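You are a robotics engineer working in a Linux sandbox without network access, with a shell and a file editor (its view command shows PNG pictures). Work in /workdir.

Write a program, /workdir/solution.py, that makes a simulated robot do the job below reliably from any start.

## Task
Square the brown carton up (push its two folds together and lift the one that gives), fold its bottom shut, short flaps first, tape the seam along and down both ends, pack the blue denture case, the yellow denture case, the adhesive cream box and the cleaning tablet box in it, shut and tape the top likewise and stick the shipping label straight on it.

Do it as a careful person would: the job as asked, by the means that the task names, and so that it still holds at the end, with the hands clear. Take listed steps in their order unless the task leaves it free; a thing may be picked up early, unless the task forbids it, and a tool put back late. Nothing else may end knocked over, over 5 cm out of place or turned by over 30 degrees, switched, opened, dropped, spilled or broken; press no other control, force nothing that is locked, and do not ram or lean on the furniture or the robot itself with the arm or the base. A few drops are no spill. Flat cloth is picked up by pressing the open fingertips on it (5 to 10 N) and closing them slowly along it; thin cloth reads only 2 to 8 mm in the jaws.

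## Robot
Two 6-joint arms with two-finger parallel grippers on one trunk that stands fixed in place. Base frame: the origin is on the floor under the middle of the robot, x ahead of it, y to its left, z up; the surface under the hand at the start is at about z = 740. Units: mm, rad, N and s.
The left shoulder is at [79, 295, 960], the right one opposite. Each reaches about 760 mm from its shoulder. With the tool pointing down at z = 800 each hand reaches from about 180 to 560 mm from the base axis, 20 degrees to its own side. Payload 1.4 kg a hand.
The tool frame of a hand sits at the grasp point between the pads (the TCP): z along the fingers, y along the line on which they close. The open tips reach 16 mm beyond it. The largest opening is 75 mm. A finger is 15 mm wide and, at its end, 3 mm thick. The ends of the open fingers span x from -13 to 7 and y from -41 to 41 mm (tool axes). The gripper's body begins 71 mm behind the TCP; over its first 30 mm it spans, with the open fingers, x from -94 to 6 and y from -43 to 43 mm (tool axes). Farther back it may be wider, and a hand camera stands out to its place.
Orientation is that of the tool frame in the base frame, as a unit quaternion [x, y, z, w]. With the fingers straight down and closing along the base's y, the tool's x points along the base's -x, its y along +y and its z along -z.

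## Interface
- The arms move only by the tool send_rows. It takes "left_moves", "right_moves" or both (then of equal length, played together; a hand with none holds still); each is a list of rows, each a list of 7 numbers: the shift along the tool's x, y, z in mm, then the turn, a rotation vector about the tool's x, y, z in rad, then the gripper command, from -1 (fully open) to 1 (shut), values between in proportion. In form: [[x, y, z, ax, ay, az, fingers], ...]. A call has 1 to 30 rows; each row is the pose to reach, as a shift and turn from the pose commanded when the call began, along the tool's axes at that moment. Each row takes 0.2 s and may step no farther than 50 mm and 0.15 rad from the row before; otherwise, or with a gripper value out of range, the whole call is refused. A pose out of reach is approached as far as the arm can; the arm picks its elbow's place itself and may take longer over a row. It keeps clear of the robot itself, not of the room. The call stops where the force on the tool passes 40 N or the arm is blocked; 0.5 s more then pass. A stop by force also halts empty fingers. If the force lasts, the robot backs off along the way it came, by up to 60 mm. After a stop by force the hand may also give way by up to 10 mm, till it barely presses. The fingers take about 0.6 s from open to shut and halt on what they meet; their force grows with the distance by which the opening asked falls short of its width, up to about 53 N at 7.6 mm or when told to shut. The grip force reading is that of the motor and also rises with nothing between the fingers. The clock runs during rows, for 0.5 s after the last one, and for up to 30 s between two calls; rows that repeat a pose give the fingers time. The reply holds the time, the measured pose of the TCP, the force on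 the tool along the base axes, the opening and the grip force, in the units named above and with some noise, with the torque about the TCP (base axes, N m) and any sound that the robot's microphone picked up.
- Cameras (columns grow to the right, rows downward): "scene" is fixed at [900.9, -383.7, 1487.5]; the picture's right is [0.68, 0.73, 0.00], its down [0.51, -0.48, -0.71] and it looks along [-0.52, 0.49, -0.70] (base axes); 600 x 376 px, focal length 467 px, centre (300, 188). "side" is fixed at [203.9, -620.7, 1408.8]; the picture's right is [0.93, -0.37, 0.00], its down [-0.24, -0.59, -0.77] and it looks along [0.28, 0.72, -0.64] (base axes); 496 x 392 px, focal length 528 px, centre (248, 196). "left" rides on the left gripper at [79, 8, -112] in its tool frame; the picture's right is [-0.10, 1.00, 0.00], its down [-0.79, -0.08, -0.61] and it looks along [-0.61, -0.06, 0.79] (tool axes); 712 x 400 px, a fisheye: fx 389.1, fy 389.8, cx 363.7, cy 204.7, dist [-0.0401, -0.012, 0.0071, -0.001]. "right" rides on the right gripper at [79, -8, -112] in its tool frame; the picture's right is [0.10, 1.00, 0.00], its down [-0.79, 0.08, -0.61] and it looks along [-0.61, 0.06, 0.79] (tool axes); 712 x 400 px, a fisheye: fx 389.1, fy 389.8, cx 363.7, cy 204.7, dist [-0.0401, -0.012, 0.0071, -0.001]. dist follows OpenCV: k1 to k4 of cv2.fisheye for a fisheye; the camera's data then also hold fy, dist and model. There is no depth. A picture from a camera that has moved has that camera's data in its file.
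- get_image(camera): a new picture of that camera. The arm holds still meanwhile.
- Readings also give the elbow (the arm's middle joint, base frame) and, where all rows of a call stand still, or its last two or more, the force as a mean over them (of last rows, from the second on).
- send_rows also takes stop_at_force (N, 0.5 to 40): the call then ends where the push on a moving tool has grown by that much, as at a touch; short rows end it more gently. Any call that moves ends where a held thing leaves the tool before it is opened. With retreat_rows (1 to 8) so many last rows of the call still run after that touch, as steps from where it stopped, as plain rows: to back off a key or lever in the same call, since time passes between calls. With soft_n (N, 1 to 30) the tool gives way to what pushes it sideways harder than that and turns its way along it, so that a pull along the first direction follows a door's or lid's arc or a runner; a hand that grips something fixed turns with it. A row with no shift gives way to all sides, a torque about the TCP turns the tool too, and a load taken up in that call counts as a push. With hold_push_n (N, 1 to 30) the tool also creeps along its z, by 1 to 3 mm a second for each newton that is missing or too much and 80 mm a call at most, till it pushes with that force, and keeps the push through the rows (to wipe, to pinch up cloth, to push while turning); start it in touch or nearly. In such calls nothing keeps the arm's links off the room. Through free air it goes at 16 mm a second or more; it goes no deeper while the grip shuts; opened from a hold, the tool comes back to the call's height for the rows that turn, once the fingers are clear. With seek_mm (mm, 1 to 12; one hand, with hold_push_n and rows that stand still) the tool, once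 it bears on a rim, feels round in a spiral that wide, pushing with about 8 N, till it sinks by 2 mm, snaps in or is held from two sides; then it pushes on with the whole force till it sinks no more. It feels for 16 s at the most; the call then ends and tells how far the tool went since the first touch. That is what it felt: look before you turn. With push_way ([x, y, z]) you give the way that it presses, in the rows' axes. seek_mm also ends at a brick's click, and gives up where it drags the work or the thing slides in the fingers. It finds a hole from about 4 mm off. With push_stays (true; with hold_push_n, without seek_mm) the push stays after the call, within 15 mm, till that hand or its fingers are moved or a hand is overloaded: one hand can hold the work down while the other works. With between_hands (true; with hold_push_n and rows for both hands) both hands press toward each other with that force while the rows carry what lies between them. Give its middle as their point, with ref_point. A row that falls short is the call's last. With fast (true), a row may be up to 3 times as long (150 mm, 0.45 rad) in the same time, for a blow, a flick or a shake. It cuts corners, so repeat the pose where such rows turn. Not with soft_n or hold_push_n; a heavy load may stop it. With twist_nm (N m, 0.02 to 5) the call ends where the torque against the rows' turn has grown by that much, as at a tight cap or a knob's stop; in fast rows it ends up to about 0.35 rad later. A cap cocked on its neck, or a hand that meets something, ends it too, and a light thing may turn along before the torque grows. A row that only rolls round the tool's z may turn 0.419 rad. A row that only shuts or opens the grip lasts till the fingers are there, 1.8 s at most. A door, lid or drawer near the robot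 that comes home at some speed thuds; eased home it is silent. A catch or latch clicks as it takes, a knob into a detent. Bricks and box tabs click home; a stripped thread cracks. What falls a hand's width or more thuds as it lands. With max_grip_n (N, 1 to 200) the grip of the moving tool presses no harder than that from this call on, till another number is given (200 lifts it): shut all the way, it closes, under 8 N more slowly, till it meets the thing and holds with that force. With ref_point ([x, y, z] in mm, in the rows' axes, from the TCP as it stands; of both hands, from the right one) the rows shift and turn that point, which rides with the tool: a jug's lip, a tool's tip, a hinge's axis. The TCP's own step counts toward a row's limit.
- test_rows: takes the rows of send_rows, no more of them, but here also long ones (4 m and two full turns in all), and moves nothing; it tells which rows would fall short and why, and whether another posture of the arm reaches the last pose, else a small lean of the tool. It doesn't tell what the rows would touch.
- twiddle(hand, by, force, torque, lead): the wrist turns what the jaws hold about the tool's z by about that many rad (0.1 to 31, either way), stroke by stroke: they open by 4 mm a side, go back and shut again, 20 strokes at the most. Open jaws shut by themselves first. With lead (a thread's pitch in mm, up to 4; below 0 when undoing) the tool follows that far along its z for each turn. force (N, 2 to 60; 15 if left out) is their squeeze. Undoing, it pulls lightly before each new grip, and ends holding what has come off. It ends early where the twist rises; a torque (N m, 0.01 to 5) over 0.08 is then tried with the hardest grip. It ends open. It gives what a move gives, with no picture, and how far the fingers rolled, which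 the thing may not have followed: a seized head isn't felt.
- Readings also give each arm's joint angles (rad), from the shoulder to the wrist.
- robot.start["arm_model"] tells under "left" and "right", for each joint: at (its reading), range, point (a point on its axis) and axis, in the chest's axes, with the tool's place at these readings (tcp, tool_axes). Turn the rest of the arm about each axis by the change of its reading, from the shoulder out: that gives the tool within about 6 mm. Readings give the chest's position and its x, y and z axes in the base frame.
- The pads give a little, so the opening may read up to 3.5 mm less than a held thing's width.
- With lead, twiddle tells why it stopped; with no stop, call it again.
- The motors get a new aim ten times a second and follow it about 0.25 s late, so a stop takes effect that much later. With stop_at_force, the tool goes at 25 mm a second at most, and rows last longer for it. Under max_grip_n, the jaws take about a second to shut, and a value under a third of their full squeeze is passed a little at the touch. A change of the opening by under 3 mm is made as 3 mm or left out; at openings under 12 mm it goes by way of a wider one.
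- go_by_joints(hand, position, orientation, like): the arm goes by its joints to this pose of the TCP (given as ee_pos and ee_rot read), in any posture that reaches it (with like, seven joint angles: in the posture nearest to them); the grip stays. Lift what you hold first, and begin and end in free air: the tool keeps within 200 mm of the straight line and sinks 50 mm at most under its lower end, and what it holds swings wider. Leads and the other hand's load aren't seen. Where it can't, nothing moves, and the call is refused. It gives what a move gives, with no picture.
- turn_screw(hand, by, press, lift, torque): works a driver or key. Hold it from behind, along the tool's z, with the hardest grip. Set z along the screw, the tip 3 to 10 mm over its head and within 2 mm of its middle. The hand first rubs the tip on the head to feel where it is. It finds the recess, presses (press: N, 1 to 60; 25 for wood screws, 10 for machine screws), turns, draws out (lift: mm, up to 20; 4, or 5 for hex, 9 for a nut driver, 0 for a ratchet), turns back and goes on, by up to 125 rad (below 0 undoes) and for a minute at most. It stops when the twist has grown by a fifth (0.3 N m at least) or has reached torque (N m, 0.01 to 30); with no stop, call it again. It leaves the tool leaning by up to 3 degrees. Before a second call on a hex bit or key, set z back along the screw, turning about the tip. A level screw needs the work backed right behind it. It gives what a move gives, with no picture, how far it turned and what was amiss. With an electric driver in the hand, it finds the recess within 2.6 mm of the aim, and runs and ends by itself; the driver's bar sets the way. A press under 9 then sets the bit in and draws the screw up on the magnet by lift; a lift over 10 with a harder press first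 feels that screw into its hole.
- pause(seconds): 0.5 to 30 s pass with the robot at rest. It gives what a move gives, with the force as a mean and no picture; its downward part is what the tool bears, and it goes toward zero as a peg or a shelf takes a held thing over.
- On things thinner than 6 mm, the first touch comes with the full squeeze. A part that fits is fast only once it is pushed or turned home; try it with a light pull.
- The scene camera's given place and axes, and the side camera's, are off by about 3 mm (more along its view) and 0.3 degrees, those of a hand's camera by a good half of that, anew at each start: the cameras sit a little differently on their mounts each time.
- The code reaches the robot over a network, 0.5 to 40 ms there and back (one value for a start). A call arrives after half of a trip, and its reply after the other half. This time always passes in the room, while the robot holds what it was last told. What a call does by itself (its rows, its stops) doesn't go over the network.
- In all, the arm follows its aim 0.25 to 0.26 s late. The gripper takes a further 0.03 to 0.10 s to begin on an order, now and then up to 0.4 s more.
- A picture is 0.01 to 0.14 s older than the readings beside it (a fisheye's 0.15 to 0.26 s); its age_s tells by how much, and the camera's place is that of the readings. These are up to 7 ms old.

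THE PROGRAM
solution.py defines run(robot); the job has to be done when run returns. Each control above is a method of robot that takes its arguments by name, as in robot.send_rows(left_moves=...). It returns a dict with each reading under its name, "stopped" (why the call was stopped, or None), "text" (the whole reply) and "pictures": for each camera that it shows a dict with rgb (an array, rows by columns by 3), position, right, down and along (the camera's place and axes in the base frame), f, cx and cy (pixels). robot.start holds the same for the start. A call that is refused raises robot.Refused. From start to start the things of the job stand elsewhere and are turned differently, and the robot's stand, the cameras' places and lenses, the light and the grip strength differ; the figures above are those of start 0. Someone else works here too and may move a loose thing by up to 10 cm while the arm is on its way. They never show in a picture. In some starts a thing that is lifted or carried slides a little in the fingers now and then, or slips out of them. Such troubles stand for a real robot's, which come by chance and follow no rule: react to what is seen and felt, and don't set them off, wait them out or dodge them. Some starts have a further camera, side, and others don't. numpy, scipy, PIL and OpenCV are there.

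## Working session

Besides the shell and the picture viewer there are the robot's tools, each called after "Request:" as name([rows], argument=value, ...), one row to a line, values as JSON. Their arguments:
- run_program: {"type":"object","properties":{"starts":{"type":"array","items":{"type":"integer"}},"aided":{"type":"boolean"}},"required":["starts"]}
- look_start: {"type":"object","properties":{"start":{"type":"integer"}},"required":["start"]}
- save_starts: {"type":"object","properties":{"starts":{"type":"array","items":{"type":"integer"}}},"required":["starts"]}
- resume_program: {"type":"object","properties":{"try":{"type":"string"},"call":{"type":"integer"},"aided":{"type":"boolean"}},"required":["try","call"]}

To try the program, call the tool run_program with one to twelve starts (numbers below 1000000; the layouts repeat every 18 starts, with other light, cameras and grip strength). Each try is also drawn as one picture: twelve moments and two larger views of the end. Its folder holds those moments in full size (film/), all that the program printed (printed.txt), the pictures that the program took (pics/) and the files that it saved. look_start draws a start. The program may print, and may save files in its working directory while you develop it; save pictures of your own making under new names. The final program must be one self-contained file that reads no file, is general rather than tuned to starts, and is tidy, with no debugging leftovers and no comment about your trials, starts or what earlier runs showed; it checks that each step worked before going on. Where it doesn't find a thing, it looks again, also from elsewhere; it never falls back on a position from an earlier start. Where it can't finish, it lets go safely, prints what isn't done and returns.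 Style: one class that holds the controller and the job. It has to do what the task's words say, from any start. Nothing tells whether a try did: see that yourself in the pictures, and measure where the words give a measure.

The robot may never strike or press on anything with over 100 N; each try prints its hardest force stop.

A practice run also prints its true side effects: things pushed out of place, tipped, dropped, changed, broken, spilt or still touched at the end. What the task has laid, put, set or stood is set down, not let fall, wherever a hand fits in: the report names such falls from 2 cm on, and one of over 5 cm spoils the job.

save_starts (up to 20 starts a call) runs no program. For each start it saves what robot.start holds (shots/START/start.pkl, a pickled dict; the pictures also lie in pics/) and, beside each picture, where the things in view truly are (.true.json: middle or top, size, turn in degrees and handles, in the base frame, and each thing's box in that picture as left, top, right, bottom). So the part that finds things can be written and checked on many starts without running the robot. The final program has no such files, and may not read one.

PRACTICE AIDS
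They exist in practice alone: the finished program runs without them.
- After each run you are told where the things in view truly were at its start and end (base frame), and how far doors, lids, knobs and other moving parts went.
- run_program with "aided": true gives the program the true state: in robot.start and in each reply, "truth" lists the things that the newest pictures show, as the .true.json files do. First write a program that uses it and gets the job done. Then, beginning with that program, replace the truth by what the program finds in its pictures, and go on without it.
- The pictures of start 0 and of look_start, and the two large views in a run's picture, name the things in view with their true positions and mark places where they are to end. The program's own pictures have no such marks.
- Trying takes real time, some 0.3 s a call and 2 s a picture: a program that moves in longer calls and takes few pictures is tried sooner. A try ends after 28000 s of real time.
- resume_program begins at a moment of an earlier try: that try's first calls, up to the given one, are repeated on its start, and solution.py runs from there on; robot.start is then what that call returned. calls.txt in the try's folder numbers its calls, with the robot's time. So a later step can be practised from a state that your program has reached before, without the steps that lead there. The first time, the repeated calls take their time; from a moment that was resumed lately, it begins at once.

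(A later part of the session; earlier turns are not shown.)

```bash
cd /workdir && cat f/35_find.py f/70_pack.py f/85_job.py f/55_turn.py
```

```text
    def get_bearings(self):
        """Looks the table over, learns from the pictures how the arms are off, and finds everything."""
        views = [self.view(camera) for camera in (*HANDS, "scene")]
        self.balance(views)
        x, y, yaw = self.find("carton", flat_panels, views)
        flat = self.fit("carton", flat_panels, (x, y, wrap(yaw, 180)), (25, 25, 8), views)[0]
        bench = self.find_bench(views, flat + (24, 14, -5), (35, 40, 20))
        self.things["clutter"], views = [within(self.bench, (vec(100, 0, 0), EYE, vec(260, 420, 80)))], []
        for hand in HANDS:
            self.watch(OTHER[hand], self.on_top(0, -230 * SIDE[hand]))
            views += self.survey(hand)
        self.calibrate(views)
        self.goal = {hand: self.pose(hand) for hand in HANDS}
        self.watch("right", self.on_top(0, -230))
        del self.things["clutter"]
        fixed = self.look(*self.offset)
        self.balance(views + fixed)
        flat = self.fit("carton", flat_panels, flat, (35, 35, 8), views)[0]
        for view in fixed:
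            seen, quality = self.fit("carton", flat_panels, flat, (20, 20, 0), [view])
            self.offset[view["camera"]] = (flat - seen) * (quality > SEEN and size(flat - seen) < 25)
            say("offset", view["camera"], flat - seen, "%.2f" % quality)  #DEV
        self.find_bench(views[::2], bench, (35, 40, 12))
        TRUTH.update(EVER)  #DEV
        for name in ("label", "gun", *GOODS):
            self.spot(name, views)
        self.put_carton(lying(level(*flat), 2))
        self.judge("carton", 1)  #DEV

    def on_top(self, u, v):
        return self.bench[0] + self.bench[1] @ vec(u, v, 0)

    def on_bench(self, spheres):
        """How far the spheres stay behind the table's near edge."""
        return ((spheres[0] - self.bench[0]) @ self.bench[1][:, 0]).min((-1, -2)) - BENCH_EDGE

    def best_fit(self, name, model, guesses, spans, views):
        """The first good fit near one of the guesses or, failing that, wherever the thing shows best."""
        anywhere = ((*self.find(name, lambda *place: model(*place, *guess[3:]), views), *guess[3:]) for guess in guesses)
        fits = []
        for guess in itertools.chain(guesses, anywhere):
            fits.append(self.fit(name, model, guess, spans, views))
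            if fits[-1][1] > WELL_SEEN and len(fits) >= len(guesses):
                break
        return max(fits, key=lambda found: found[1])

    def spot(self, name, views):
        """Notes where a loose thing lies; tells whether it is seen."""
        def pose(x, y, yaw):
            return level(x, y, yaw, TABLE + SHAPES[name][1])

        known = placing(self.at.get(name, self.bench))
        (x, y, yaw), quality = self.best_fit(name, lambda *place: shape(name, pose(*place)), [known], (15, 15, 60 if name in GOODS else 20), views)
        if quality > GLIMPSED or name not in self.at:
            self.put(name, pose(x, y, known[2] + wrap(yaw - known[2], 360 if name == "gun" else 180)))
        self.judge(name, quality)  #DEV
        return quality > GLIMPSED

    def spot_carton(self, views):
        """Notes how the carton stands or lies, as expected or as it may, with its shear and its upper flaps; tells whether it is seen."""
        states = [(self.at["carton"], self.shear), *self.maybe]
        stances = np.array([pose[1] for pose, _ in states])
        ends = vec(*(49 + 70 * cos(flaps.min()) for flaps in (self.lower, self.upper))).clip(51)

        def pose(x, y, yaw, state, shear):
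            axes = stances[np.int32(state)]
            half = vec(98.5, 3.5 + 70 * cos(shear), ends[np.int32(axes[..., 2, 2] < 0)])
            return vec(x, y, TABLE + (abs(axes[..., 2, :]) * half).sum(-1)), turn(EZ, wrap(yaw, 180)) @ axes

        def model(*state):
            return panels(pose(*state[:5]), state[4], state[5:], self.lower)

        guesses = [(*place[:2], 0, state, shear, *self.upper) for state, ((place, _), shear) in enumerate(states)]
        found, quality = self.best_fit("carton", model, guesses, (25, 25, 12, 0, 20, *[25 * (stances[0, 2, 2] > 0.9)] * 4), views)
        if quality > SEEN:
            self.shear, self.maybe = found[4] if found[4] > -82 else -88, []
            self.put_carton(pose(*found[:4], self.shear), found[5:])
        self.judge("carton", quality)  #DEV
        return quality > SEEN

    def seek(self, name):
        """Looks for the thing with the free hands, where it is expected and then over the whole table."""
        free = [hand for hand in HANDS if not self.push[hand][0].any() and not self.held[hand]]
        for target, far in (self.at[name][0], 400), *((self.on_top(60, v), 500) for v in (0, -200, 200)):
            for hand in sorted(free, key=lambda hand: SIDE[hand] * (self.goal[hand][0] - target)[1]):
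                self.watch(hand, target, far=far)
            views = self.look()
            if self.spot_carton(views) if name == "carton" else self.spot(name, views):
                return views
        raise RuntimeError(f"the {name} isn't found")

    def approach(self, name, plan):
        """Brings a hand to the start of a plan for a loose thing, anew if that has moved. Gives the plan with its path set by a last look."""
        for _ in range(5):
            before, (hand, opening, path, *rest) = self.at[name], plan()
            self.make_way(hand, path)
            self.travel(hand, row(path, 0), opening)
            if not self.spot(name, self.look(hand)):
                self.seek(name)
            if apart(before, self.at[name]) < 16:
                if apart(self.goal[hand], row(path, 0)) > 5:
                    self.travel(hand, row(path, 0), opening)
                return hand, within(self.at[name], within(inverse(before), path)), *rest
        raise RuntimeError(f"the {name} doesn't stay in its place")

    def insist(self, attempt, done, trouble, tries=3):
        """Makes the attempt and looks at the carton, until it is done."""
        while not done():
            if not tries:
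                raise RuntimeError(trouble)
            self.stage(trouble)  #DEV
            attempt()
            self.seek("carton")
            tries -= 1

    def check_grip(self, *hands):
        if min(self.now[hand + "_opening"] for hand in hands) < 1.2:
            raise RuntimeError("a flap isn't in the jaws")

    # Packing

    def packing_place(self):
        """A place for the open carton between the arms, and away from the goods."""
        others = self.room("carton")[len(TRUNK):]

        def score(x, y, yaw):
            rim = outline(level(x, y, yaw, TABLE + 84), vec(97, 80, 84))
            return least(clearance(rim, TRUNK), self.on_bench(rim) + 25, 20) + least(clearance(rim, others), 70) / 2 \
                - (np.hypot(x - 340, y - 50) / 6 + abs(yaw - 39) / 2)[:, 0]

        return level(*search(score, (300, 480), (-60, 260), (20, 60))[0], self.at["carton"][0][2])

    def plan_carry(self, name, laying, bounds, boxes, slant):
        """The best way to pick a box up, with the jaws slanting by that much at most, and to bring it down the path that laying gives."""
        box, room, plans = self.things[name][0], self.room(name), []
        half, wide = box[2], min(75, 2 * box[2][1] + 24)
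        for hand, facing, flip in itertools.product(HANDS, (0, 180), (0, 180)):
            def paths(along, lean, tilt, twist, *way):
                grip = tool_at(vec(along, 0, half[2] - 12 - abs(tilt) * half[1] / 90), turn(EY, lean) @ frame(-EZ, EY))
                taking = within((box[0], box[1] @ turn(EZ, facing + twist) @ turn(EX, tilt)), grip)
                laid = laying(flip, tilt, *way)
                return joined(withdrawn(taking, 60), taking, shifted(taking, 60 * EZ)), within(laid, grip), laid

            def score(along, lean, tilt, twist, *way):
                taking, setting, laid = paths(along, lean, tilt, twist, *way)
                corners = laid[0][..., None, :] + CORNERS * half @ back(laid[1]), np.zeros(8)
                return least(self.gaps(self.spheres(hand, taking, wide), room, table=TABLE - 8).min(-1) - 2, 12,
                             3 * self.gaps(self.spheres(hand, setting, 2 * half[1] + 8), boxes, table=TABLE - 8).min(-1) - 3,
                             *(box_gap(corners, other).min((-1, -2)) + 4 for other in boxes)) \
                    - (abs(along) / 8 + abs(lean) / 30 + abs(tilt) / 4 + abs(twist) / 6)[:, 0]

            if size((box[0] - vec(60, 300 * SIDE[hand], 0))[:2]) < 720:
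                way, best = search(score, (-15, 15), (-55, 55), (-slant, slant), (-12, 12), *bounds, crowd=64, rounds=10)
                plans.append((hand, wide, *paths(*way), best))
        return max(plans, key=lambda plan: plan[-1])

    def plan_packing(self, name):
        carton, (*slot, yaw, play), half, out = self.at["carton"], SLOTS[name], GOODS[name] / 2, np.linspace(0, 1, 6)

        def laying(flip, slant, tilt, pitch, slide, *entry):
            axes = turn(EZ, yaw + flip) @ spin(vec(tilt * (1 - out / 2), pitch, 0))
            low = np.maximum(apply(np.abs(axes), half)[..., 2] + 2, half[2] + (16 if slot[2] < -40 else 8))
            places = times(1 - out, vec(*slot) + times(slide, turn(EZ, yaw)[:, 0])) + times(out, vec(*entry, 135))
            return within(carton, (places + times(low, EZ), axes))

        return self.plan_carry(name, laying, [(-27, 27), (-10, 10), (-play, play), (-50, 50), (-30, 30)], self.room(name, "carton") + walls(carton), 6)

    def plan_fetching(self, name):
        """A way to set a box down beside the carton, where it is easier to take."""
        carton, half = self.at["carton"], GOODS[name] / 2

        def laying(flip, slant, x, y, yaw):
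            yaw = yaw + heading(vec(x - 60, y - 300 * np.sign(y - carton[0][1]), 0))
            return resting(vec(x, y, TABLE + vec(2, 60)), turn(EZ, yaw + flip) @ turn(EX, slant / 2), half)

        x, y = carton[0][:2]
        return self.plan_carry(name, laying, [(x - 60, x + 120), (y - 260, y + 260), (-30, 30)], [grown(box, 15) for box in self.room(name)], 20)

    def plan_box(self, name, needed):
        """The way into the carton if it scores as needed, else perhaps one to a better place; and which of them it is."""
        *plan, score = self.plan_packing(name)
        say("plan", name, plan[0], score)  #DEV
        if score < needed:
            *other, easier = self.plan_fetching(name)
            say("fetch", other[0], easier)  #DEV
            if easier > score + 3:
                return *other, False
        return *plan, True

    def carry(self, name, needed):
        """Takes a box into the carton, or to a better place."""
        hand, taking, setting, laid, packing = self.approach(name, lambda: self.plan_box(name, needed))
        self.make_way(hand, row(setting, [-1, 0]))
        self.follow(20, **{hand: withdrawn(row(taking, 1), vec(55, 22))})
        self.move(5, **{hand: row(taking, 1)})
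        self.settle(hand, rounds=1)
        self.show("at " + name, hand[0], self.at[name])  #DEV
        width = self.jaws(hand, 0, max_grip_n=12)
        say("width", width, self.now[hand + "_grip_force"])  #DEV
        if not GOODS[name][2] - 6 < width < GOODS[name][1] + 9:
            self.jaws(hand, 75, max_grip_n=200)
            return self.move(**{hand: row(taking, 0)})
        self.hold(hand, name, within(inverse(row(setting, 0)), row(laid, 0)))
        self.move(8, **{hand: row(taking, 2)})
        if self.now[hand + "_opening"] > 15:
            self.travel(hand, row(setting, -1))
        if self.now[hand + "_opening"] > 15:
            self.settle(hand, rounds=1)
            if not (self.follow(30, **{hand: row(setting, slice(-1, -4, -1))}) and self.move(9, **{hand: row(setting, 0)}) and self.behind(hand) < 18):
                self.move(12, **{hand: row(setting, slice(2, None))})
                raise RuntimeError(f"the {name} doesn't go down")
            self.show("down", hand[0], self.at["carton"])  #DEV
            self.peek(hand); say("     item", (EVER[name]["centre"] - row(laid, 0)[0]) @ self.at["carton"][1], EVER[name]["tilt"])  #DEV
            self.at[name] = level(*placing(row(laid, 0)), TABLE + SHAPES[name][1] + packing * (SLOTS[name][2] + 50))
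            self.jaws(hand, GOODS[name][1] + 8)
            self.move(12, **{hand: setting})
            if packing:
                self.load[name] = within(inverse(self.at["carton"]), self.at[name])
        self.hold(hand, None)
        self.jaws(hand, GOODS[name][1] + 8, max_grip_n=200)
        if name in self.load: say("     in", *self.fit(name, lambda *place: shape(name, level(*place, self.at[name][0][2])), placing(self.at[name]), (20, 20, 15), self.look(hand), walls(self.at["carton"])))  #DEV

    def pack(self):
        """The easiest of the three lower boxes goes in first; the last box lies on them."""
        if not self.load:
            self.bring_carton(self.packing_place())
        self.open_wide()
        demands = {name: [-20, -20, -20, -12, -6, -2] for name in GOODS}
        while waiting := [name for name in GOODS if name not in self.load]:
            name = waiting[0] if len(waiting) < 3 else max(waiting[:-1], key=lambda name: self.plan_packing(name)[-1])
            if not demands[name]:
                raise RuntimeError(f"the {name} can't be taken")
            self.stage(name)  #DEV
            self.carry(name, demands[name].pop())
            self.seek("carton" if name in self.load else name)
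            say("  inside", *(((EVER[n]["centre"] - self.at["carton"][0]) @ self.at["carton"][1]).round() for n in self.load), [round(EVER[n]["tilt"]) for n in self.load])  #DEV

    # The job

    def let_go(self):
        """Puts back what the hands carry, and draws them off what they touch."""
        self.relax(*HANDS)
        for hand in sorted(HANDS, key=lambda hand: not self.held[hand]):
            with contextlib.suppress(RuntimeError, self.robot.Refused):
                if self.held[hand] and self.now[hand + "_opening"] > 12:
                    self.lay(hand, self.at[self.held[hand]])
                self.hold(hand, None)
                self.jaws(hand, max(self.opening[hand], 25), max_grip_n=200)
                if clearance(self.standing(hand), self.room()) < 20:
                    self.move(**{hand: shifted(withdrawn(self.goal[hand], vec(30, 70)), times(vec(4, 25), EZ))})

    def achieve(self, step):
        """Does a step of the job, after a trouble anew from what is seen; gives the first trouble if it can't be done."""
        troubles = []
        while len(troubles) < 4:
            try:
                if troubles and "carton" in self.at:
                    self.spot("gun", self.seek("carton"))
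                return step()
            except (RuntimeError, self.robot.Refused) as trouble:
                self.stage("TROUBLE " + str(trouble)); self.peek()  #DEV
                troubles.append(trouble)
                self.let_go()
        return troubles[0]

    def work(self):
        steps = {"finding the things": self.get_bearings, "squaring the carton": self.square_up, "laying the tape gun ready": self.ready_gun,
                 "standing the carton on end": self.stand_up, "setting it in place": lambda: self.bring_carton(self.taping_place()),
                 "shutting and taping its bottom": self.close_end, "turning it over": self.turn_over, "packing it": self.pack,
                 "shutting and taping its top": self.close_end, "sticking the label on": self.stick_label}
        steps = dict(list(steps.items())[FIRST:LAST])  #DEV
        for k, step in enumerate(steps.values()):
            if trouble := self.achieve(step):
                print(f"Not done, as {trouble}:", ", ".join(list(steps)[k:]))
                self.stage("FAILED " + str(trouble))  #DEV
                break
        if LAST < 11: return self.stage("END")  #DEV
        if self.gun_home and (trouble := self.achieve(self.return_gun)):
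            print(f"Not done, as {trouble}: putting the tape gun back")
        self.stage("END")  #DEV

    # Turning over

    def plan_tumbling(self):
        """The carton's way through a quarter turn forward, and that of the fingertips on its long walls."""
        (place, axes), room, share = self.at["carton"], self.room("carton"), np.linspace(0, 1, 7)
        bulk, first, spot = (vec(0, 0, -33.5), EYE, vec(98, 73, 84.5)), wrap(heading(axes[:, 1]) - 90, 180), vec(-38, 0, -5 * axes[2, 2])

        def carrying(x, y, yaw):
            across = turn(EZ, first + share * (yaw - first))
            turned = across @ turn(EY, 90 * share) @ turn(EZ, -first) @ axes
            high = TABLE + abs(turned[..., 2, :]) @ bulk[2] - turned[..., 2, :] @ bulk[0] + 8 * (share % 1 > 0)
            return vec(place[0] + share * (x - place[0]), place[1] + share * (y - place[1]), high), turned, across

        def pinching(hand, path, cone, aim, off=0):
            point = within((path[0], path[2] @ turn(EY, 90 * share)), (spot + SIDE[hand] * (73.5 + off) * EY, EYE))[0]
            return tool_at(point, path[2] @ turn(EY, aim + 75 * share) @ turn(EX, SIDE[hand] * (90 - cone)))

        def score(x, y, yaw, *ways):
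            path = carrying(x, y, yaw)
            arms = [self.spheres(hand, joined(row(pinching(hand, path, *way, 25), [0]), pinching(hand, path, *way))) for hand, way in zip(HANDS, (ways[:2], ways[2:]))]
            rim, foot = (outline(row(within(path[:2], bulk)[:2], k), bulk[2]) for k in ([2, 4, 6], [6]))
            if len(x) == 1: say("   ", *(self.gaps(arm, room).min() for arm in arms), sphere_gap(*arms).min(), clearance(rim, room)[0], self.on_bench(foot)[0])  #DEV
            return least(self.gaps(arms[0], room, arms[1:]), self.gaps(arms[1], room), 30).min(-1) + least(clearance(rim, room), self.on_bench(foot) + 20, 15) \
                - ((ways[0] + ways[2]) / 10 + np.hypot(x - 380, y - 50) / 12 + abs(yaw - first) / 5)[:, 0]

        way, best = search(score, (310, 500), (-80, 240), (-20, 45), *[(43, 60), (85, 200)] * 2, crowd=64, rounds=14)
        say("pinch", first, way, best); best < 15 and score(*way[:, None, None])  #DEV
        path = carrying(*way[:3])
        return path, lambda off: {hand: pinching(hand, path, *lean, off) for hand, lean in zip(HANDS, (way[3:5], way[5:]))}

    def tumble(self):
        """Pinches the carton behind its middle, so that its own weight helps to turn it."""
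        path, pinching = self.plan_tumbling()

        def hands(k, off=0):
            return {hand: row(way, k) for hand, way in pinching(off).items()}

        self.travel_both(hands(0, 28), 0)
        self.follow(15, **hands(0, 12))
        self.settle(*HANDS, rounds=1)
        self.move(4, **hands(0))
        for k in range(7):
            for hand in HANDS:
                self.press(hand, -9 * SIDE[hand] * path[2][k, :, 1])
            self.follow(20, **hands(k))
            self.show("gap %d" % size(self.point("left") - self.point("right")), "lr", (path[0][k], path[2][k]))  #DEV
            if size(self.point("left") - self.point("right")) < 130:
                break
        self.relax(*HANDS)
        self.move(**hands([k] * 3))
        self.move(6, **hands(k, 28))
        self.maybe = [(self.at["carton"], self.shear)]
        self.put_carton(row(path[:2], -1))

    def turn_over(self):
        self.insist(self.tumble, lambda: self.at["carton"][1][2, 2] < -0.9, "the carton doesn't turn over", 6)
        self.lower, self.shear = np.full(4, 90.0), -self.shear
        self.put_carton(within(self.at["carton"], (np.zeros(3), turn(EY, 180))), np.zeros(4))
```

```bash
cd /workdir && cat f/50_close.py f/40_square.py
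```

```text
    # Folding

    def set_carton(self, target):
        """One hand takes the standing carton by a long flap and sets it there."""
        share, lift, out = np.array([(0, 0, 110), (0, 0, 52), (0, 4, 52), (0.33, 4, 52), (0.67, 4, 52), (1, 4, 52), (1, 0, 52), (1, 0, 115)]).T
        way, room, plans = shifted(between(self.at["carton"], target, share), times(lift, EZ)), self.room("carton"), []
        for hand, facing, side in itertools.product(HANDS, FACINGS[1::2], (-1, 1)):
            def gripping(slant, along):
                return flap_grip(way, facing, self.upper[facing // 90], slant, along, out, side)

            def score(slant, along):
                spheres = self.spheres(hand, gripping(slant, along), 45)
                return least(self.gaps(spheres, room).min(-1), clearance(spheres, map(flap, [way] * 2, FACINGS[::2], self.upper[::2])) + 10, 25) \
                    - (abs(slant) / 8 + abs(along) / 4)[:, 0]

            grip, best = search(score, (-60, 60), (-50, 50), crowd=24, rounds=4)
            plans.append((best, hand, gripping(*grip)))
        best, hand, path = max(plans, key=lambda plan: plan[0])
        say("set", placing(target), hand, best)  #DEV
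        self.make_way(hand, path, outline(way, vec(97, 72, 118)))
        self.travel(hand, row(path, 0), 45)
        self.follow(20, **{hand: row(path, 1)})
        self.jaws(hand, 0)
        self.check_grip(hand)
        self.show("gripped", hand[0])  #DEV
        self.move(10, **{hand: row(path, slice(2, 7))})
        self.settle(hand)
        self.show("set", hand[0])  #DEV
        self.jaws(hand, 30)
        self.move(**{hand: row(path, -1)})
        self.put_carton(target)

    def bring_carton(self, target):
        self.insist(lambda: self.set_carton(target), lambda: apart(self.at["carton"], target) < 25, "the carton doesn't get to its place")

    def spread_long_flaps(self):
        """Bends both long flaps outward, so that they are out of the short ones' way."""
        carton, first = self.at["carton"], dict(zip(HANDS, self.upper[1::2]))
        room = self.room("carton") + self.things["carton"][1::2]

        def gripping(hand, slant, along, side):
            return flap_grip(carton, 90 * SIDE[hand], vec(first[hand], first[hand], -42, SPREAD, SPREAD), slant, along, vec(105, 52, 52, 52, 110), side)

        def arm(hand, *way):
            spheres = self.spheres(hand, gripping(hand, *way), 36)
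            return spheres, least(self.gaps(spheres, room), 20).min(-1) - np.abs(vec(*way)).sum((-1, -2)) / 40

        ways = self.plan_pair(arm, (-50, 50), (-50, 50), (-1, 1))

        def hands(k):
            return {hand: row(gripping(hand, *way), k) for hand, way in ways.items()}

        self.travel_both(hands(0), 45)
        self.settle(*HANDS, rounds=1)
        self.move(8, **hands(1))
        self.opening.update(left=0, right=0)
        self.move(**hands([1] * 4))
        self.check_grip(*HANDS)
        self.move(**hands(2))
        self.show("spread", "lr", carton)  #DEV
        self.relax(*HANDS)
        self.move(**hands(3))
        self.opening.update(left=30, right=30)
        self.move(**hands([3, 3, 3, 3, 4]))
        self.put_carton(carton, (self.upper[0], SPREAD, self.upper[2], SPREAD))

    def open_wide(self):
        self.insist(self.spread_long_flaps, lambda: self.upper[1::2].max() < -6, "the long flaps don't stay out")

    def fold_short_flaps(self):
        """A hand to each flap, so that their pushes cancel. They go well past level, as the card springs back."""
        carton, room, folding = self.at["carton"], self.room("carton") + self.things["carton"][2::2], np.linspace(-20, 121, 13)
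        facing = {"left": 0, "right": 180}

        def pushing(hand, x, y, roll, dx, dy):
            share = np.linspace(0, 1, 13)
            return tool_at(on_flap(carton, facing[hand], folding, 0, 53 - 6 * share), leaning(x + share * dx, y + share * dy, roll))

        def arm(hand, *way):
            spheres = self.spheres(hand, pushing(hand, *way))
            gaps = least(self.gaps(spheres, room), self.slant_gaps(spheres, *(flap(carton, end, folding.clip(-5)) for end in (0, 180))), 18)
            return spheres, gaps.min(-1) - (np.hypot(*way[:2]) / 5 + np.hypot(*way[3:]) / 30)[:, 0]

        paths = {hand: pushing(hand, *way) for hand, way in self.plan_pair(arm, (-40, 60), (-60, 60), (-180, 180), (-30, 30), (-30, 30)).items()}
        self.travel_both({hand: shifted(row(path, 0), 12 * SIDE[hand] * carton[1][:, 0]) for hand, path in paths.items()}, 0)
        self.settle(*HANDS, rounds=1)
        for k, angle in enumerate(folding):
            for hand in HANDS:
                self.press(hand, -np.clip(angle / 3, 0, 4.5) * flap(carton, facing[hand], angle)[1][:, 0])
            if not self.follow(20, **{hand: row(path, k) for hand, path in paths.items()}):
                break
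        self.call("pause", seconds=8)
        self.show("short %d" % folding[k], "lr", carton)  #DEV
        self.relax(*HANDS)
        self.move(20, **{hand: row(path, slice(k, None, -1)) for hand, path in paths.items()})
        self.put_carton(carton, (70, self.upper[1], 70, self.upper[3]))

    def fold_long_flaps(self, target):
        """The right hand sets the carton to the target by its right flap and rolls that over the short flaps, which the left keeps down.
        Then the left hand folds the other flap."""
        carton, room, (_, last, _, spread) = self.at["carton"], self.room("carton"), self.upper
        rolled, folding = np.linspace(spread, 60, 4), np.linspace(last - 20, 97, 12)
        yielding = np.interp(folding, (-5, 15, 35), (60, 52, 43))

        def spanning(sideways, lean, across):
            return within(target, tool_at(vec(0, across, np.full(4, 42)), turn(EX, sideways) @ turn(EY, lean) @ frame(-EZ, EX)))

        def pushing(along, x, y, roll, dx, dy):
            share = np.linspace(0, 1, 12)
            return tool_at(on_flap(target, 90, folding, along, 54), leaning(x + share * dx, y + share * dy, roll))

        def first(slant, where, *span):
            free = joined(flap_grip(carton, -90, spread, slant, where, vec(100, 52)), flap_grip(target, -90, 44, slant, where, vec(52, 115)))
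            right, left = self.spheres("right", flap_grip(target, -90, rolled, slant, where), 4), self.spheres("left", spanning(*span), 75)
            return least(self.gaps(self.spheres("right", free, 45), room).min(-1), self.gaps(right, room, [left]).min(-1), 20,
                         box_gap(right, body(target)).min((-1, -2)) + 12, self.gaps(left, room).min(-1),
                         self.gaps(left, [flap(target, 90, last), flap(target, -90, rolled)]).min(-1) + 5) \
                - (abs(where / 20) + abs(span[1] / 3) + abs(span[2] / 20))[:, 0]

        def second(*way):
            left, right = self.spheres("left", pushing(*way)), self.spheres("right", rolling(yielding), 4)
            gaps = least(self.gaps(left, room, [right]), self.slant_gaps(left, flap(target, 90, folding.clip(last - 5))), 18)
            return gaps.min(-1) - (abs(way[0]) / 10 + np.hypot(*way[1:3]) / 6 + np.hypot(*way[4:]) / 30)[:, 0]

        def rolling(angle, out=52, place=target):
            return flap_grip(place, -90, angle, slant, where, out)

        (slant, where, *span), best = search(first, (20, 75), (-75, -20), (-45, 10), (-4, 4), (0, 40))
        say("long", vec(slant, where, *span), best)  #DEV
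        way, best = search(second, (-70, 0), (-40, 60), (-60, 60), (-180, 180), (-30, 30), (-30, 30))
        say("second", way, best)  #DEV
        holding, path = row(spanning(*span), 0), pushing(*way)
        self.make_way("right", joined(rolling(spread, 100, carton), rolling(spread)))
        self.travel("right", rolling(spread, 100, carton), 45)
        self.follow(20, right=rolling(spread, 52, carton))
        self.jaws("right", 0)
        self.check_grip("right")
        self.show("gripped", "r", carton)  #DEV
        self.move(10, right=joined(shifted(self.goal["right"], 3 * EZ), shifted(rolling(spread), 3 * EZ), rolling(spread)))
        self.settle("right")
        self.show("set", "r", target)  #DEV
        self.put_carton(target)
        if spread < 15:
            self.travel("left", withdrawn(holding, 125), 75)
            self.follow(25, left=withdrawn(holding, 25))
            self.follow(10, left=holding)
            self.settle("left", rounds=1)
            self.show("shorts", "l", target)  #DEV
            self.follow(16, left=holding, right=rolling(rolled[1:]))
            self.show("roll", "lr", target)  #DEV
            self.relax("left")
            self.move(left=withdrawn(holding, 125))
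        self.put_carton(target, (80, last, 80, 60))
        self.travel("left", shifted(row(path, 0), 20 * target[1][:, 1]), 0)
        self.settle("left", rounds=1)
        self.show("outside", "lr", target)  #DEV
        for k, angle in enumerate(folding):
            force = np.clip((angle - last) / 2, 0, 6) * flap(target, 90, angle)[1][:, 0]
            self.press("left", -force)
            self.press("right", force * (1, 1, 0))
            self.move(20, left=row(path, k), right=rolling(yielding[k]))
            self.correct("left")
            self.show("push %d" % angle, "lr", target)  #DEV
        self.relax("right")
        self.jaws("right", 25)
        self.move(right=rolling(vec(40, 25), 115))
        self.show("both", "lr", target)  #DEV
        self.relax("left")
        self.move(left=joined(row(path, [10, 8, 6]), shifted(row(path, 6), 70 * EZ)))
        self.put_carton(target, (80, 52, 80, 32))

    def hold_shut(self):
        """The right hand comes down on the rims of both long flaps."""
        carton = self.at["carton"]
        path = across_seam(carton, 15, vec(11, -4, -32, -20, 0), vec(100, 72, 60, 34, 0), vec(60, 60, 56, 44, 38))
        self.make_way("right", path)
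        self.travel("right", row(path, 0), 14)
        for k in range(1, 5):
            self.follow(12, right=row(path, k))
            self.show("down", "r", carton)  #DEV
        self.relax("right")
        self.press("right", -11 * EZ, HEEL)
        self.settle("right")
        self.put_carton(carton, np.full(4, 90))
        self.show("hold", "r", carton)  #DEV

    def lift_off(self, along):
        """The right hand leaves the seam."""
        self.relax("right")
        self.move(right=across_seam(self.at["carton"], along, vec(7, 7, 7, 100), vec(3, 3, 28, 55)))

    def fold_flaps(self):
        if self.upper[3] < 15:
            self.open_wide()
            self.insist(self.fold_short_flaps, lambda: self.upper[::2].min() > 50, "the short flaps don't stay folded")
        self.stage("long flaps")  #DEV
        self.fold_long_flaps(self.taping_place())

    def shut_end(self):
        """Folds the flaps in, the short ones first, and has the right hand hold them all down."""
        self.insist(self.fold_flaps, lambda: self.upper[1::2].min() > 15, "the long flaps don't stay folded")
        self.stage("hold")  #DEV
        self.hold_shut()
        self.seek("carton")
        if self.upper.min() < 70:
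            raise RuntimeError("the long flaps don't shut")

    # Squaring

    def plan_squaring(self, flat):
        """Where the fingertips take the two folds, how the hands lean, to where the carton is slid while flat, and how far when half open."""
        room, first = self.room("carton"), 90 + self.shear
        usual = np.clip((flat[0] - self.on_top(0, -104)) @ flat[1][:, 1], 60 * (first == 2), 100)

        def score(along, ahead, yaw, slide, *leans):
            place, gaps = within(flat, level(ahead, 0, yaw, 0)), []
            for hand, lean in zip(HANDS, (leans[:2], leans[2:])):
                path = joined(at_fold(flat, hand, along, lean, first, out=12), at_fold(place, hand, along, lean, vec(first, 60, 138), slide * vec(0, 1, 1)))
                gaps.append(self.gaps(self.spheres(hand, path, FOLD_JAWS[hand]), room, table=TABLE - 30).min(-1))
            tube = outline(within(place, (vec(0, 70 - slide * vec(0, 1), 74), EYE)), vec(118, 97, 74))
            return least(*gaps, 12) + least(clearance(tube, TRUNK[:1]), 8) + least(clearance(outline(shifted(place, 20 * EZ), vec(118, 165, 0), 9), room), 0) / 2 \
                - (abs(vec(along, ahead, yaw, slide, *leans) - (0, 0, 0, usual, 10, -30, 20, 20)) @ (0.12, 0.25, 0.5, 0.15, 0.2, 0.6, 0.2, 0.6))[:, 0]

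        (along, ahead, yaw, slide, *leans), best = search(score, (-38, 38), (0, 60), (-20, 20), (0, 110), (3, 35), (-34, -22), (3, 40), (14, 24), rounds=14)
        say("squaring", vec(along, ahead, yaw, slide, *leans), best)  #DEV
        return along, within(flat, level(ahead, 0, yaw, 0)), slide, dict(zip(HANDS, (leans[:2], leans[2:])))

    def square(self, higher):
        """Pushes the folds together, lifts the right one, and takes it well past square, as the card springs back."""
        def lie():
            return *self.at["carton"][0][:2], heading(-self.at["carton"][1][:, 2]), 90 + self.shear

        for _ in range(3):
            flat = flat_under(*lie())
            along, place, slide, leans = self.plan_squaring(flat)
            self.travel_both({hand: at_fold(flat, hand, along, leans[hand], lie()[3], out=25, up=50) for hand in HANDS}, 0)
            views = self.look()
            if self.spot_carton(views) and apart(flat, flat_under(*lie())) < 20:
                break
        flats = {hand: flat_under(*self.fit("carton", flat_panels, lie(), (12, 12, 0, 0), [view])[0]) for hand, view in zip(HANDS, views)}
        first, raised = 90 + self.shear, {}
        say("own", *((flats[hand][0] - flat[0])[:2] for hand in HANDS))  #DEV

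        def hands(*state, up=0, only=HANDS, **out):
            return {hand: at_fold(flats[hand], hand, along, leans[hand], *state, up=up + raised.get(hand, 0), **out) for hand in only}

        def squeeze(angle, force):
            self.press("left", place[1] @ vec(0, -0.95 * force, -1), FOLD_SPOT["left"])
            self.press("right", place[1] @ vec(0, force, -force * np.tan(rad(angle / 3))), FOLD_SPOT["right"])
            sent = self.move(10, **hands(angle))
            gap = size(np.subtract(*(self.point(hand, FOLD_SPOT[hand]) for hand in HANDS)))
            self.show("%d %d N gap %.1f" % (angle, force, gap), "lr", place)  #DEV
            return gap if sent else 0

        touching = {hand: tool_at(within(flats[hand], (vec(along, 180 * SIDE[hand], 0), EYE))[0], pose[1], vec(7, 3 * SIDE[hand], 16))
                    for hand, pose in hands(only=HANDS[:1 + (first == 2)]).items()}
        self.follow(25, **{hand: shifted(pose, times(vec(25, 18), EZ)) for hand, pose in touching.items()})
        self.move(4, **touching)
        for hand in touching:
            self.press(hand, -4 * EZ)
        self.move(**touching)
        raised.update({hand: np.clip(self.pose(hand)[0][2] - pose[0][2], -6, 6) + higher[hand] for hand, pose in touching.items()})
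        say("raised", *raised.values(), *(self.pose(hand)[0] - touching[hand][0] for hand in touching))  #DEV
        raised.setdefault("right", -5)
        self.relax("right")
        self.move(right=joined(shifted(self.goal["right"], 20 * EZ), hands(first, out=25, up=12)["right"]))
        self.opening["right"] = FOLD_JAWS["right"]
        self.press("left", -EZ)
        self.follow(6, **hands(first, out=vec(12, 8, 4, 0, -3)))
        squeeze(first, min(8, 1 / sin(first)))
        flats.update(left=place, right=place)
        opened = first + 5
        if first < 20:
            width = squeeze(first, 10)
            for opened, force in (14, 10), (18, 15), (21, 17), (24, 20), (27, 23), (28, 26), (28, 29):
                if squeeze(opened, force) < width - 0.5 - force / 4:
                    break
                self.correct("right")
        self.rub["right"] = np.zeros(3)
        for angle, force in (25, 15), (32, 11.5), (40, 8.5), (50, 6), (60, 3.5):
            if angle > opened + 5 and not 255 < squeeze(angle, force) < 335 - angle / 2.5:
                self.relax(*HANDS)
                self.move(**hands(angle, out=vec(10, 30), up=vec(10, 50)))
                self.maybe = [(lying(place, rest), rest - 90) for rest in (20, 60)]
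                return
        self.relax("left")
        raised["left"] += 10
        raised["right"] -= 5 * (first == 2)
        self.press("right", 2 * place[1][:, 1], FOLD_SPOT["right"])
        self.follow(20, **hands(max(first, 60), vec(0, 0, slide), out=vec(4, 0, 0)))
        self.show("slid", "lr", place)  #DEV
        self.follow(25, **hands(vec(75, 90, 100), slide))
        self.show("upright", "lr", place)  #DEV
        self.press("right", place[1] @ vec(0, 2, -6), FOLD_SPOT["right"])
        self.settle("right", rounds=1)
        self.move(**hands(100, slide, out=vec(20, 70), up=vec(50, 200), only=["left"]))
        self.press("right", place[1] @ vec(0, 2, -4), FOLD_SPOT["right"])
        self.move(10, **hands(vec(110, 120, 130, 138), slide, up=3, only=["right"]))
        self.call("pause", seconds=12)
        self.show("over", "r", place)  #DEV
        self.relax("right")
        self.move(10, **hands(vec(135, 120, 105, 90, 85), slide, up=vec(10, 10, 10, 10, 60), only=["right"]))
        place = within(place, (-slide * EY, EYE))
        self.shear, self.maybe = 0, [(lying(place, rest), rest - 90) for rest in (10, 50)]
        self.put_carton(lying(place, 90))

    def square_up(self):
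        heights = itertools.cycle(({"left": 0, "right": 0}, {"left": 0, "right": -2}, {"left": 1.5, "right": 1.5}))
        self.insist(lambda: self.square(next(heights)), lambda: self.shear > -9, "the carton doesn't come square", 5)

    def plan_hoisting(self):
        """The hand, and its path, that takes the lying carton by its uppermost bottom flap and stands it on its other end."""
        carton, room, plans = self.at["carton"], self.room("carton"), []
        tilt, drawn, lift = np.array([(0, 0, 0), (15, 0, 0), (30, 0.1, 6), (44, 0.55, 15), (57, 1, 15), (68, 1, 6), (79, 1, 3), (90, 1, 1)]).T
        edge = vec(0, -73.5, -118)

        def paths(side, bend, slant, along, last, ahead):
            pivot = within(carton, (edge + times(drawn * (191.5 - ahead), EZ), EYE))[0] + times(lift, EZ)
            tube = tool_at(pivot, carton[1] @ turn(EX, -tilt), edge)
            grips = flap_grip(tube, 90, tilt - np.clip(tilt + 0.65 * bend - 4, bend, last), slant, along, 48, side)
            entering = flap_grip(carton, 90, self.upper[1], slant, along, 45)[0], grips[1][..., :1, :, :]
            return tube, joined(withdrawn(entering, vec(60, 0)), grips, withdrawn(row(grips, [-1]), 70))

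        for hand, side in itertools.product(HANDS, (-1, 1)):
            def score(bend, slant, along, last, ahead):
                tube, path = paths(side, bend, slant, along, last, ahead)
                entering, sides = self.spheres(hand, row(path, [0, 1]), 75), [flap(carton, facing, 0) for facing in (0, 180)]
                return least(self.gaps(self.spheres(hand, path, 20), room).min(-1), clearance(entering, room + sides) + 8, 30,
                             clearance(outline(row(tube, slice(2, None)), vec(97, 72, 118)), room) + 18, self.on_bench(outline(row(tube, [-1]), vec(97, 72, 118), 2)) + 15) \
                    - (bend / 3 + abs(slant) / 10 + abs(along) / 6 + abs(last - 86 - 0.65 * bend) / 4 + abs(ahead) / 15)[:, 0]

            way, best = search(score, (15, 52), (-55, 55), (-40, 40), (85, 115), (-40, 60), crowd=48)
            plans.append((best, hand, *paths(side, *way)))
            say("hoist", hand, side, way, best) if best > -20 else 0  #DEV
        return max(plans, key=lambda plan: plan[0])[1:]

    def hoist(self):
        self.square_up()
        hand, tube, path = self.plan_hoisting()
        self.make_way(hand, path, outline(tube, vec(97, 72, 118)))
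        self.travel(hand, row(path, 0), 75)
        self.follow(20, **{hand: row(path, 1)})
        self.show("in", hand[0])  #DEV
        self.opening[hand] = 0
        self.move(6, **{hand: row(path, [2, 2, 2])})
        self.check_grip(hand)
        for k in range(3, 10):
            self.show("hoist", hand[0])  #DEV
            self.move(12, **{hand: row(path, k)})
            self.correct(hand)
        self.show("hoist", hand[0])  #DEV
        self.relax(hand)
        self.jaws(hand, 36)
        self.move(**{hand: row(path, -1)})
        self.maybe = [(self.at["carton"], self.shear)]
        self.put_carton(within(row(tube, -1), (np.zeros(3), turn(EZ, 180))), np.zeros(4))

    def stand_up(self):
        self.insist(self.hoist, lambda: self.at["carton"][1][2, 2] > 0.9, "the carton doesn't stand on its end")
```

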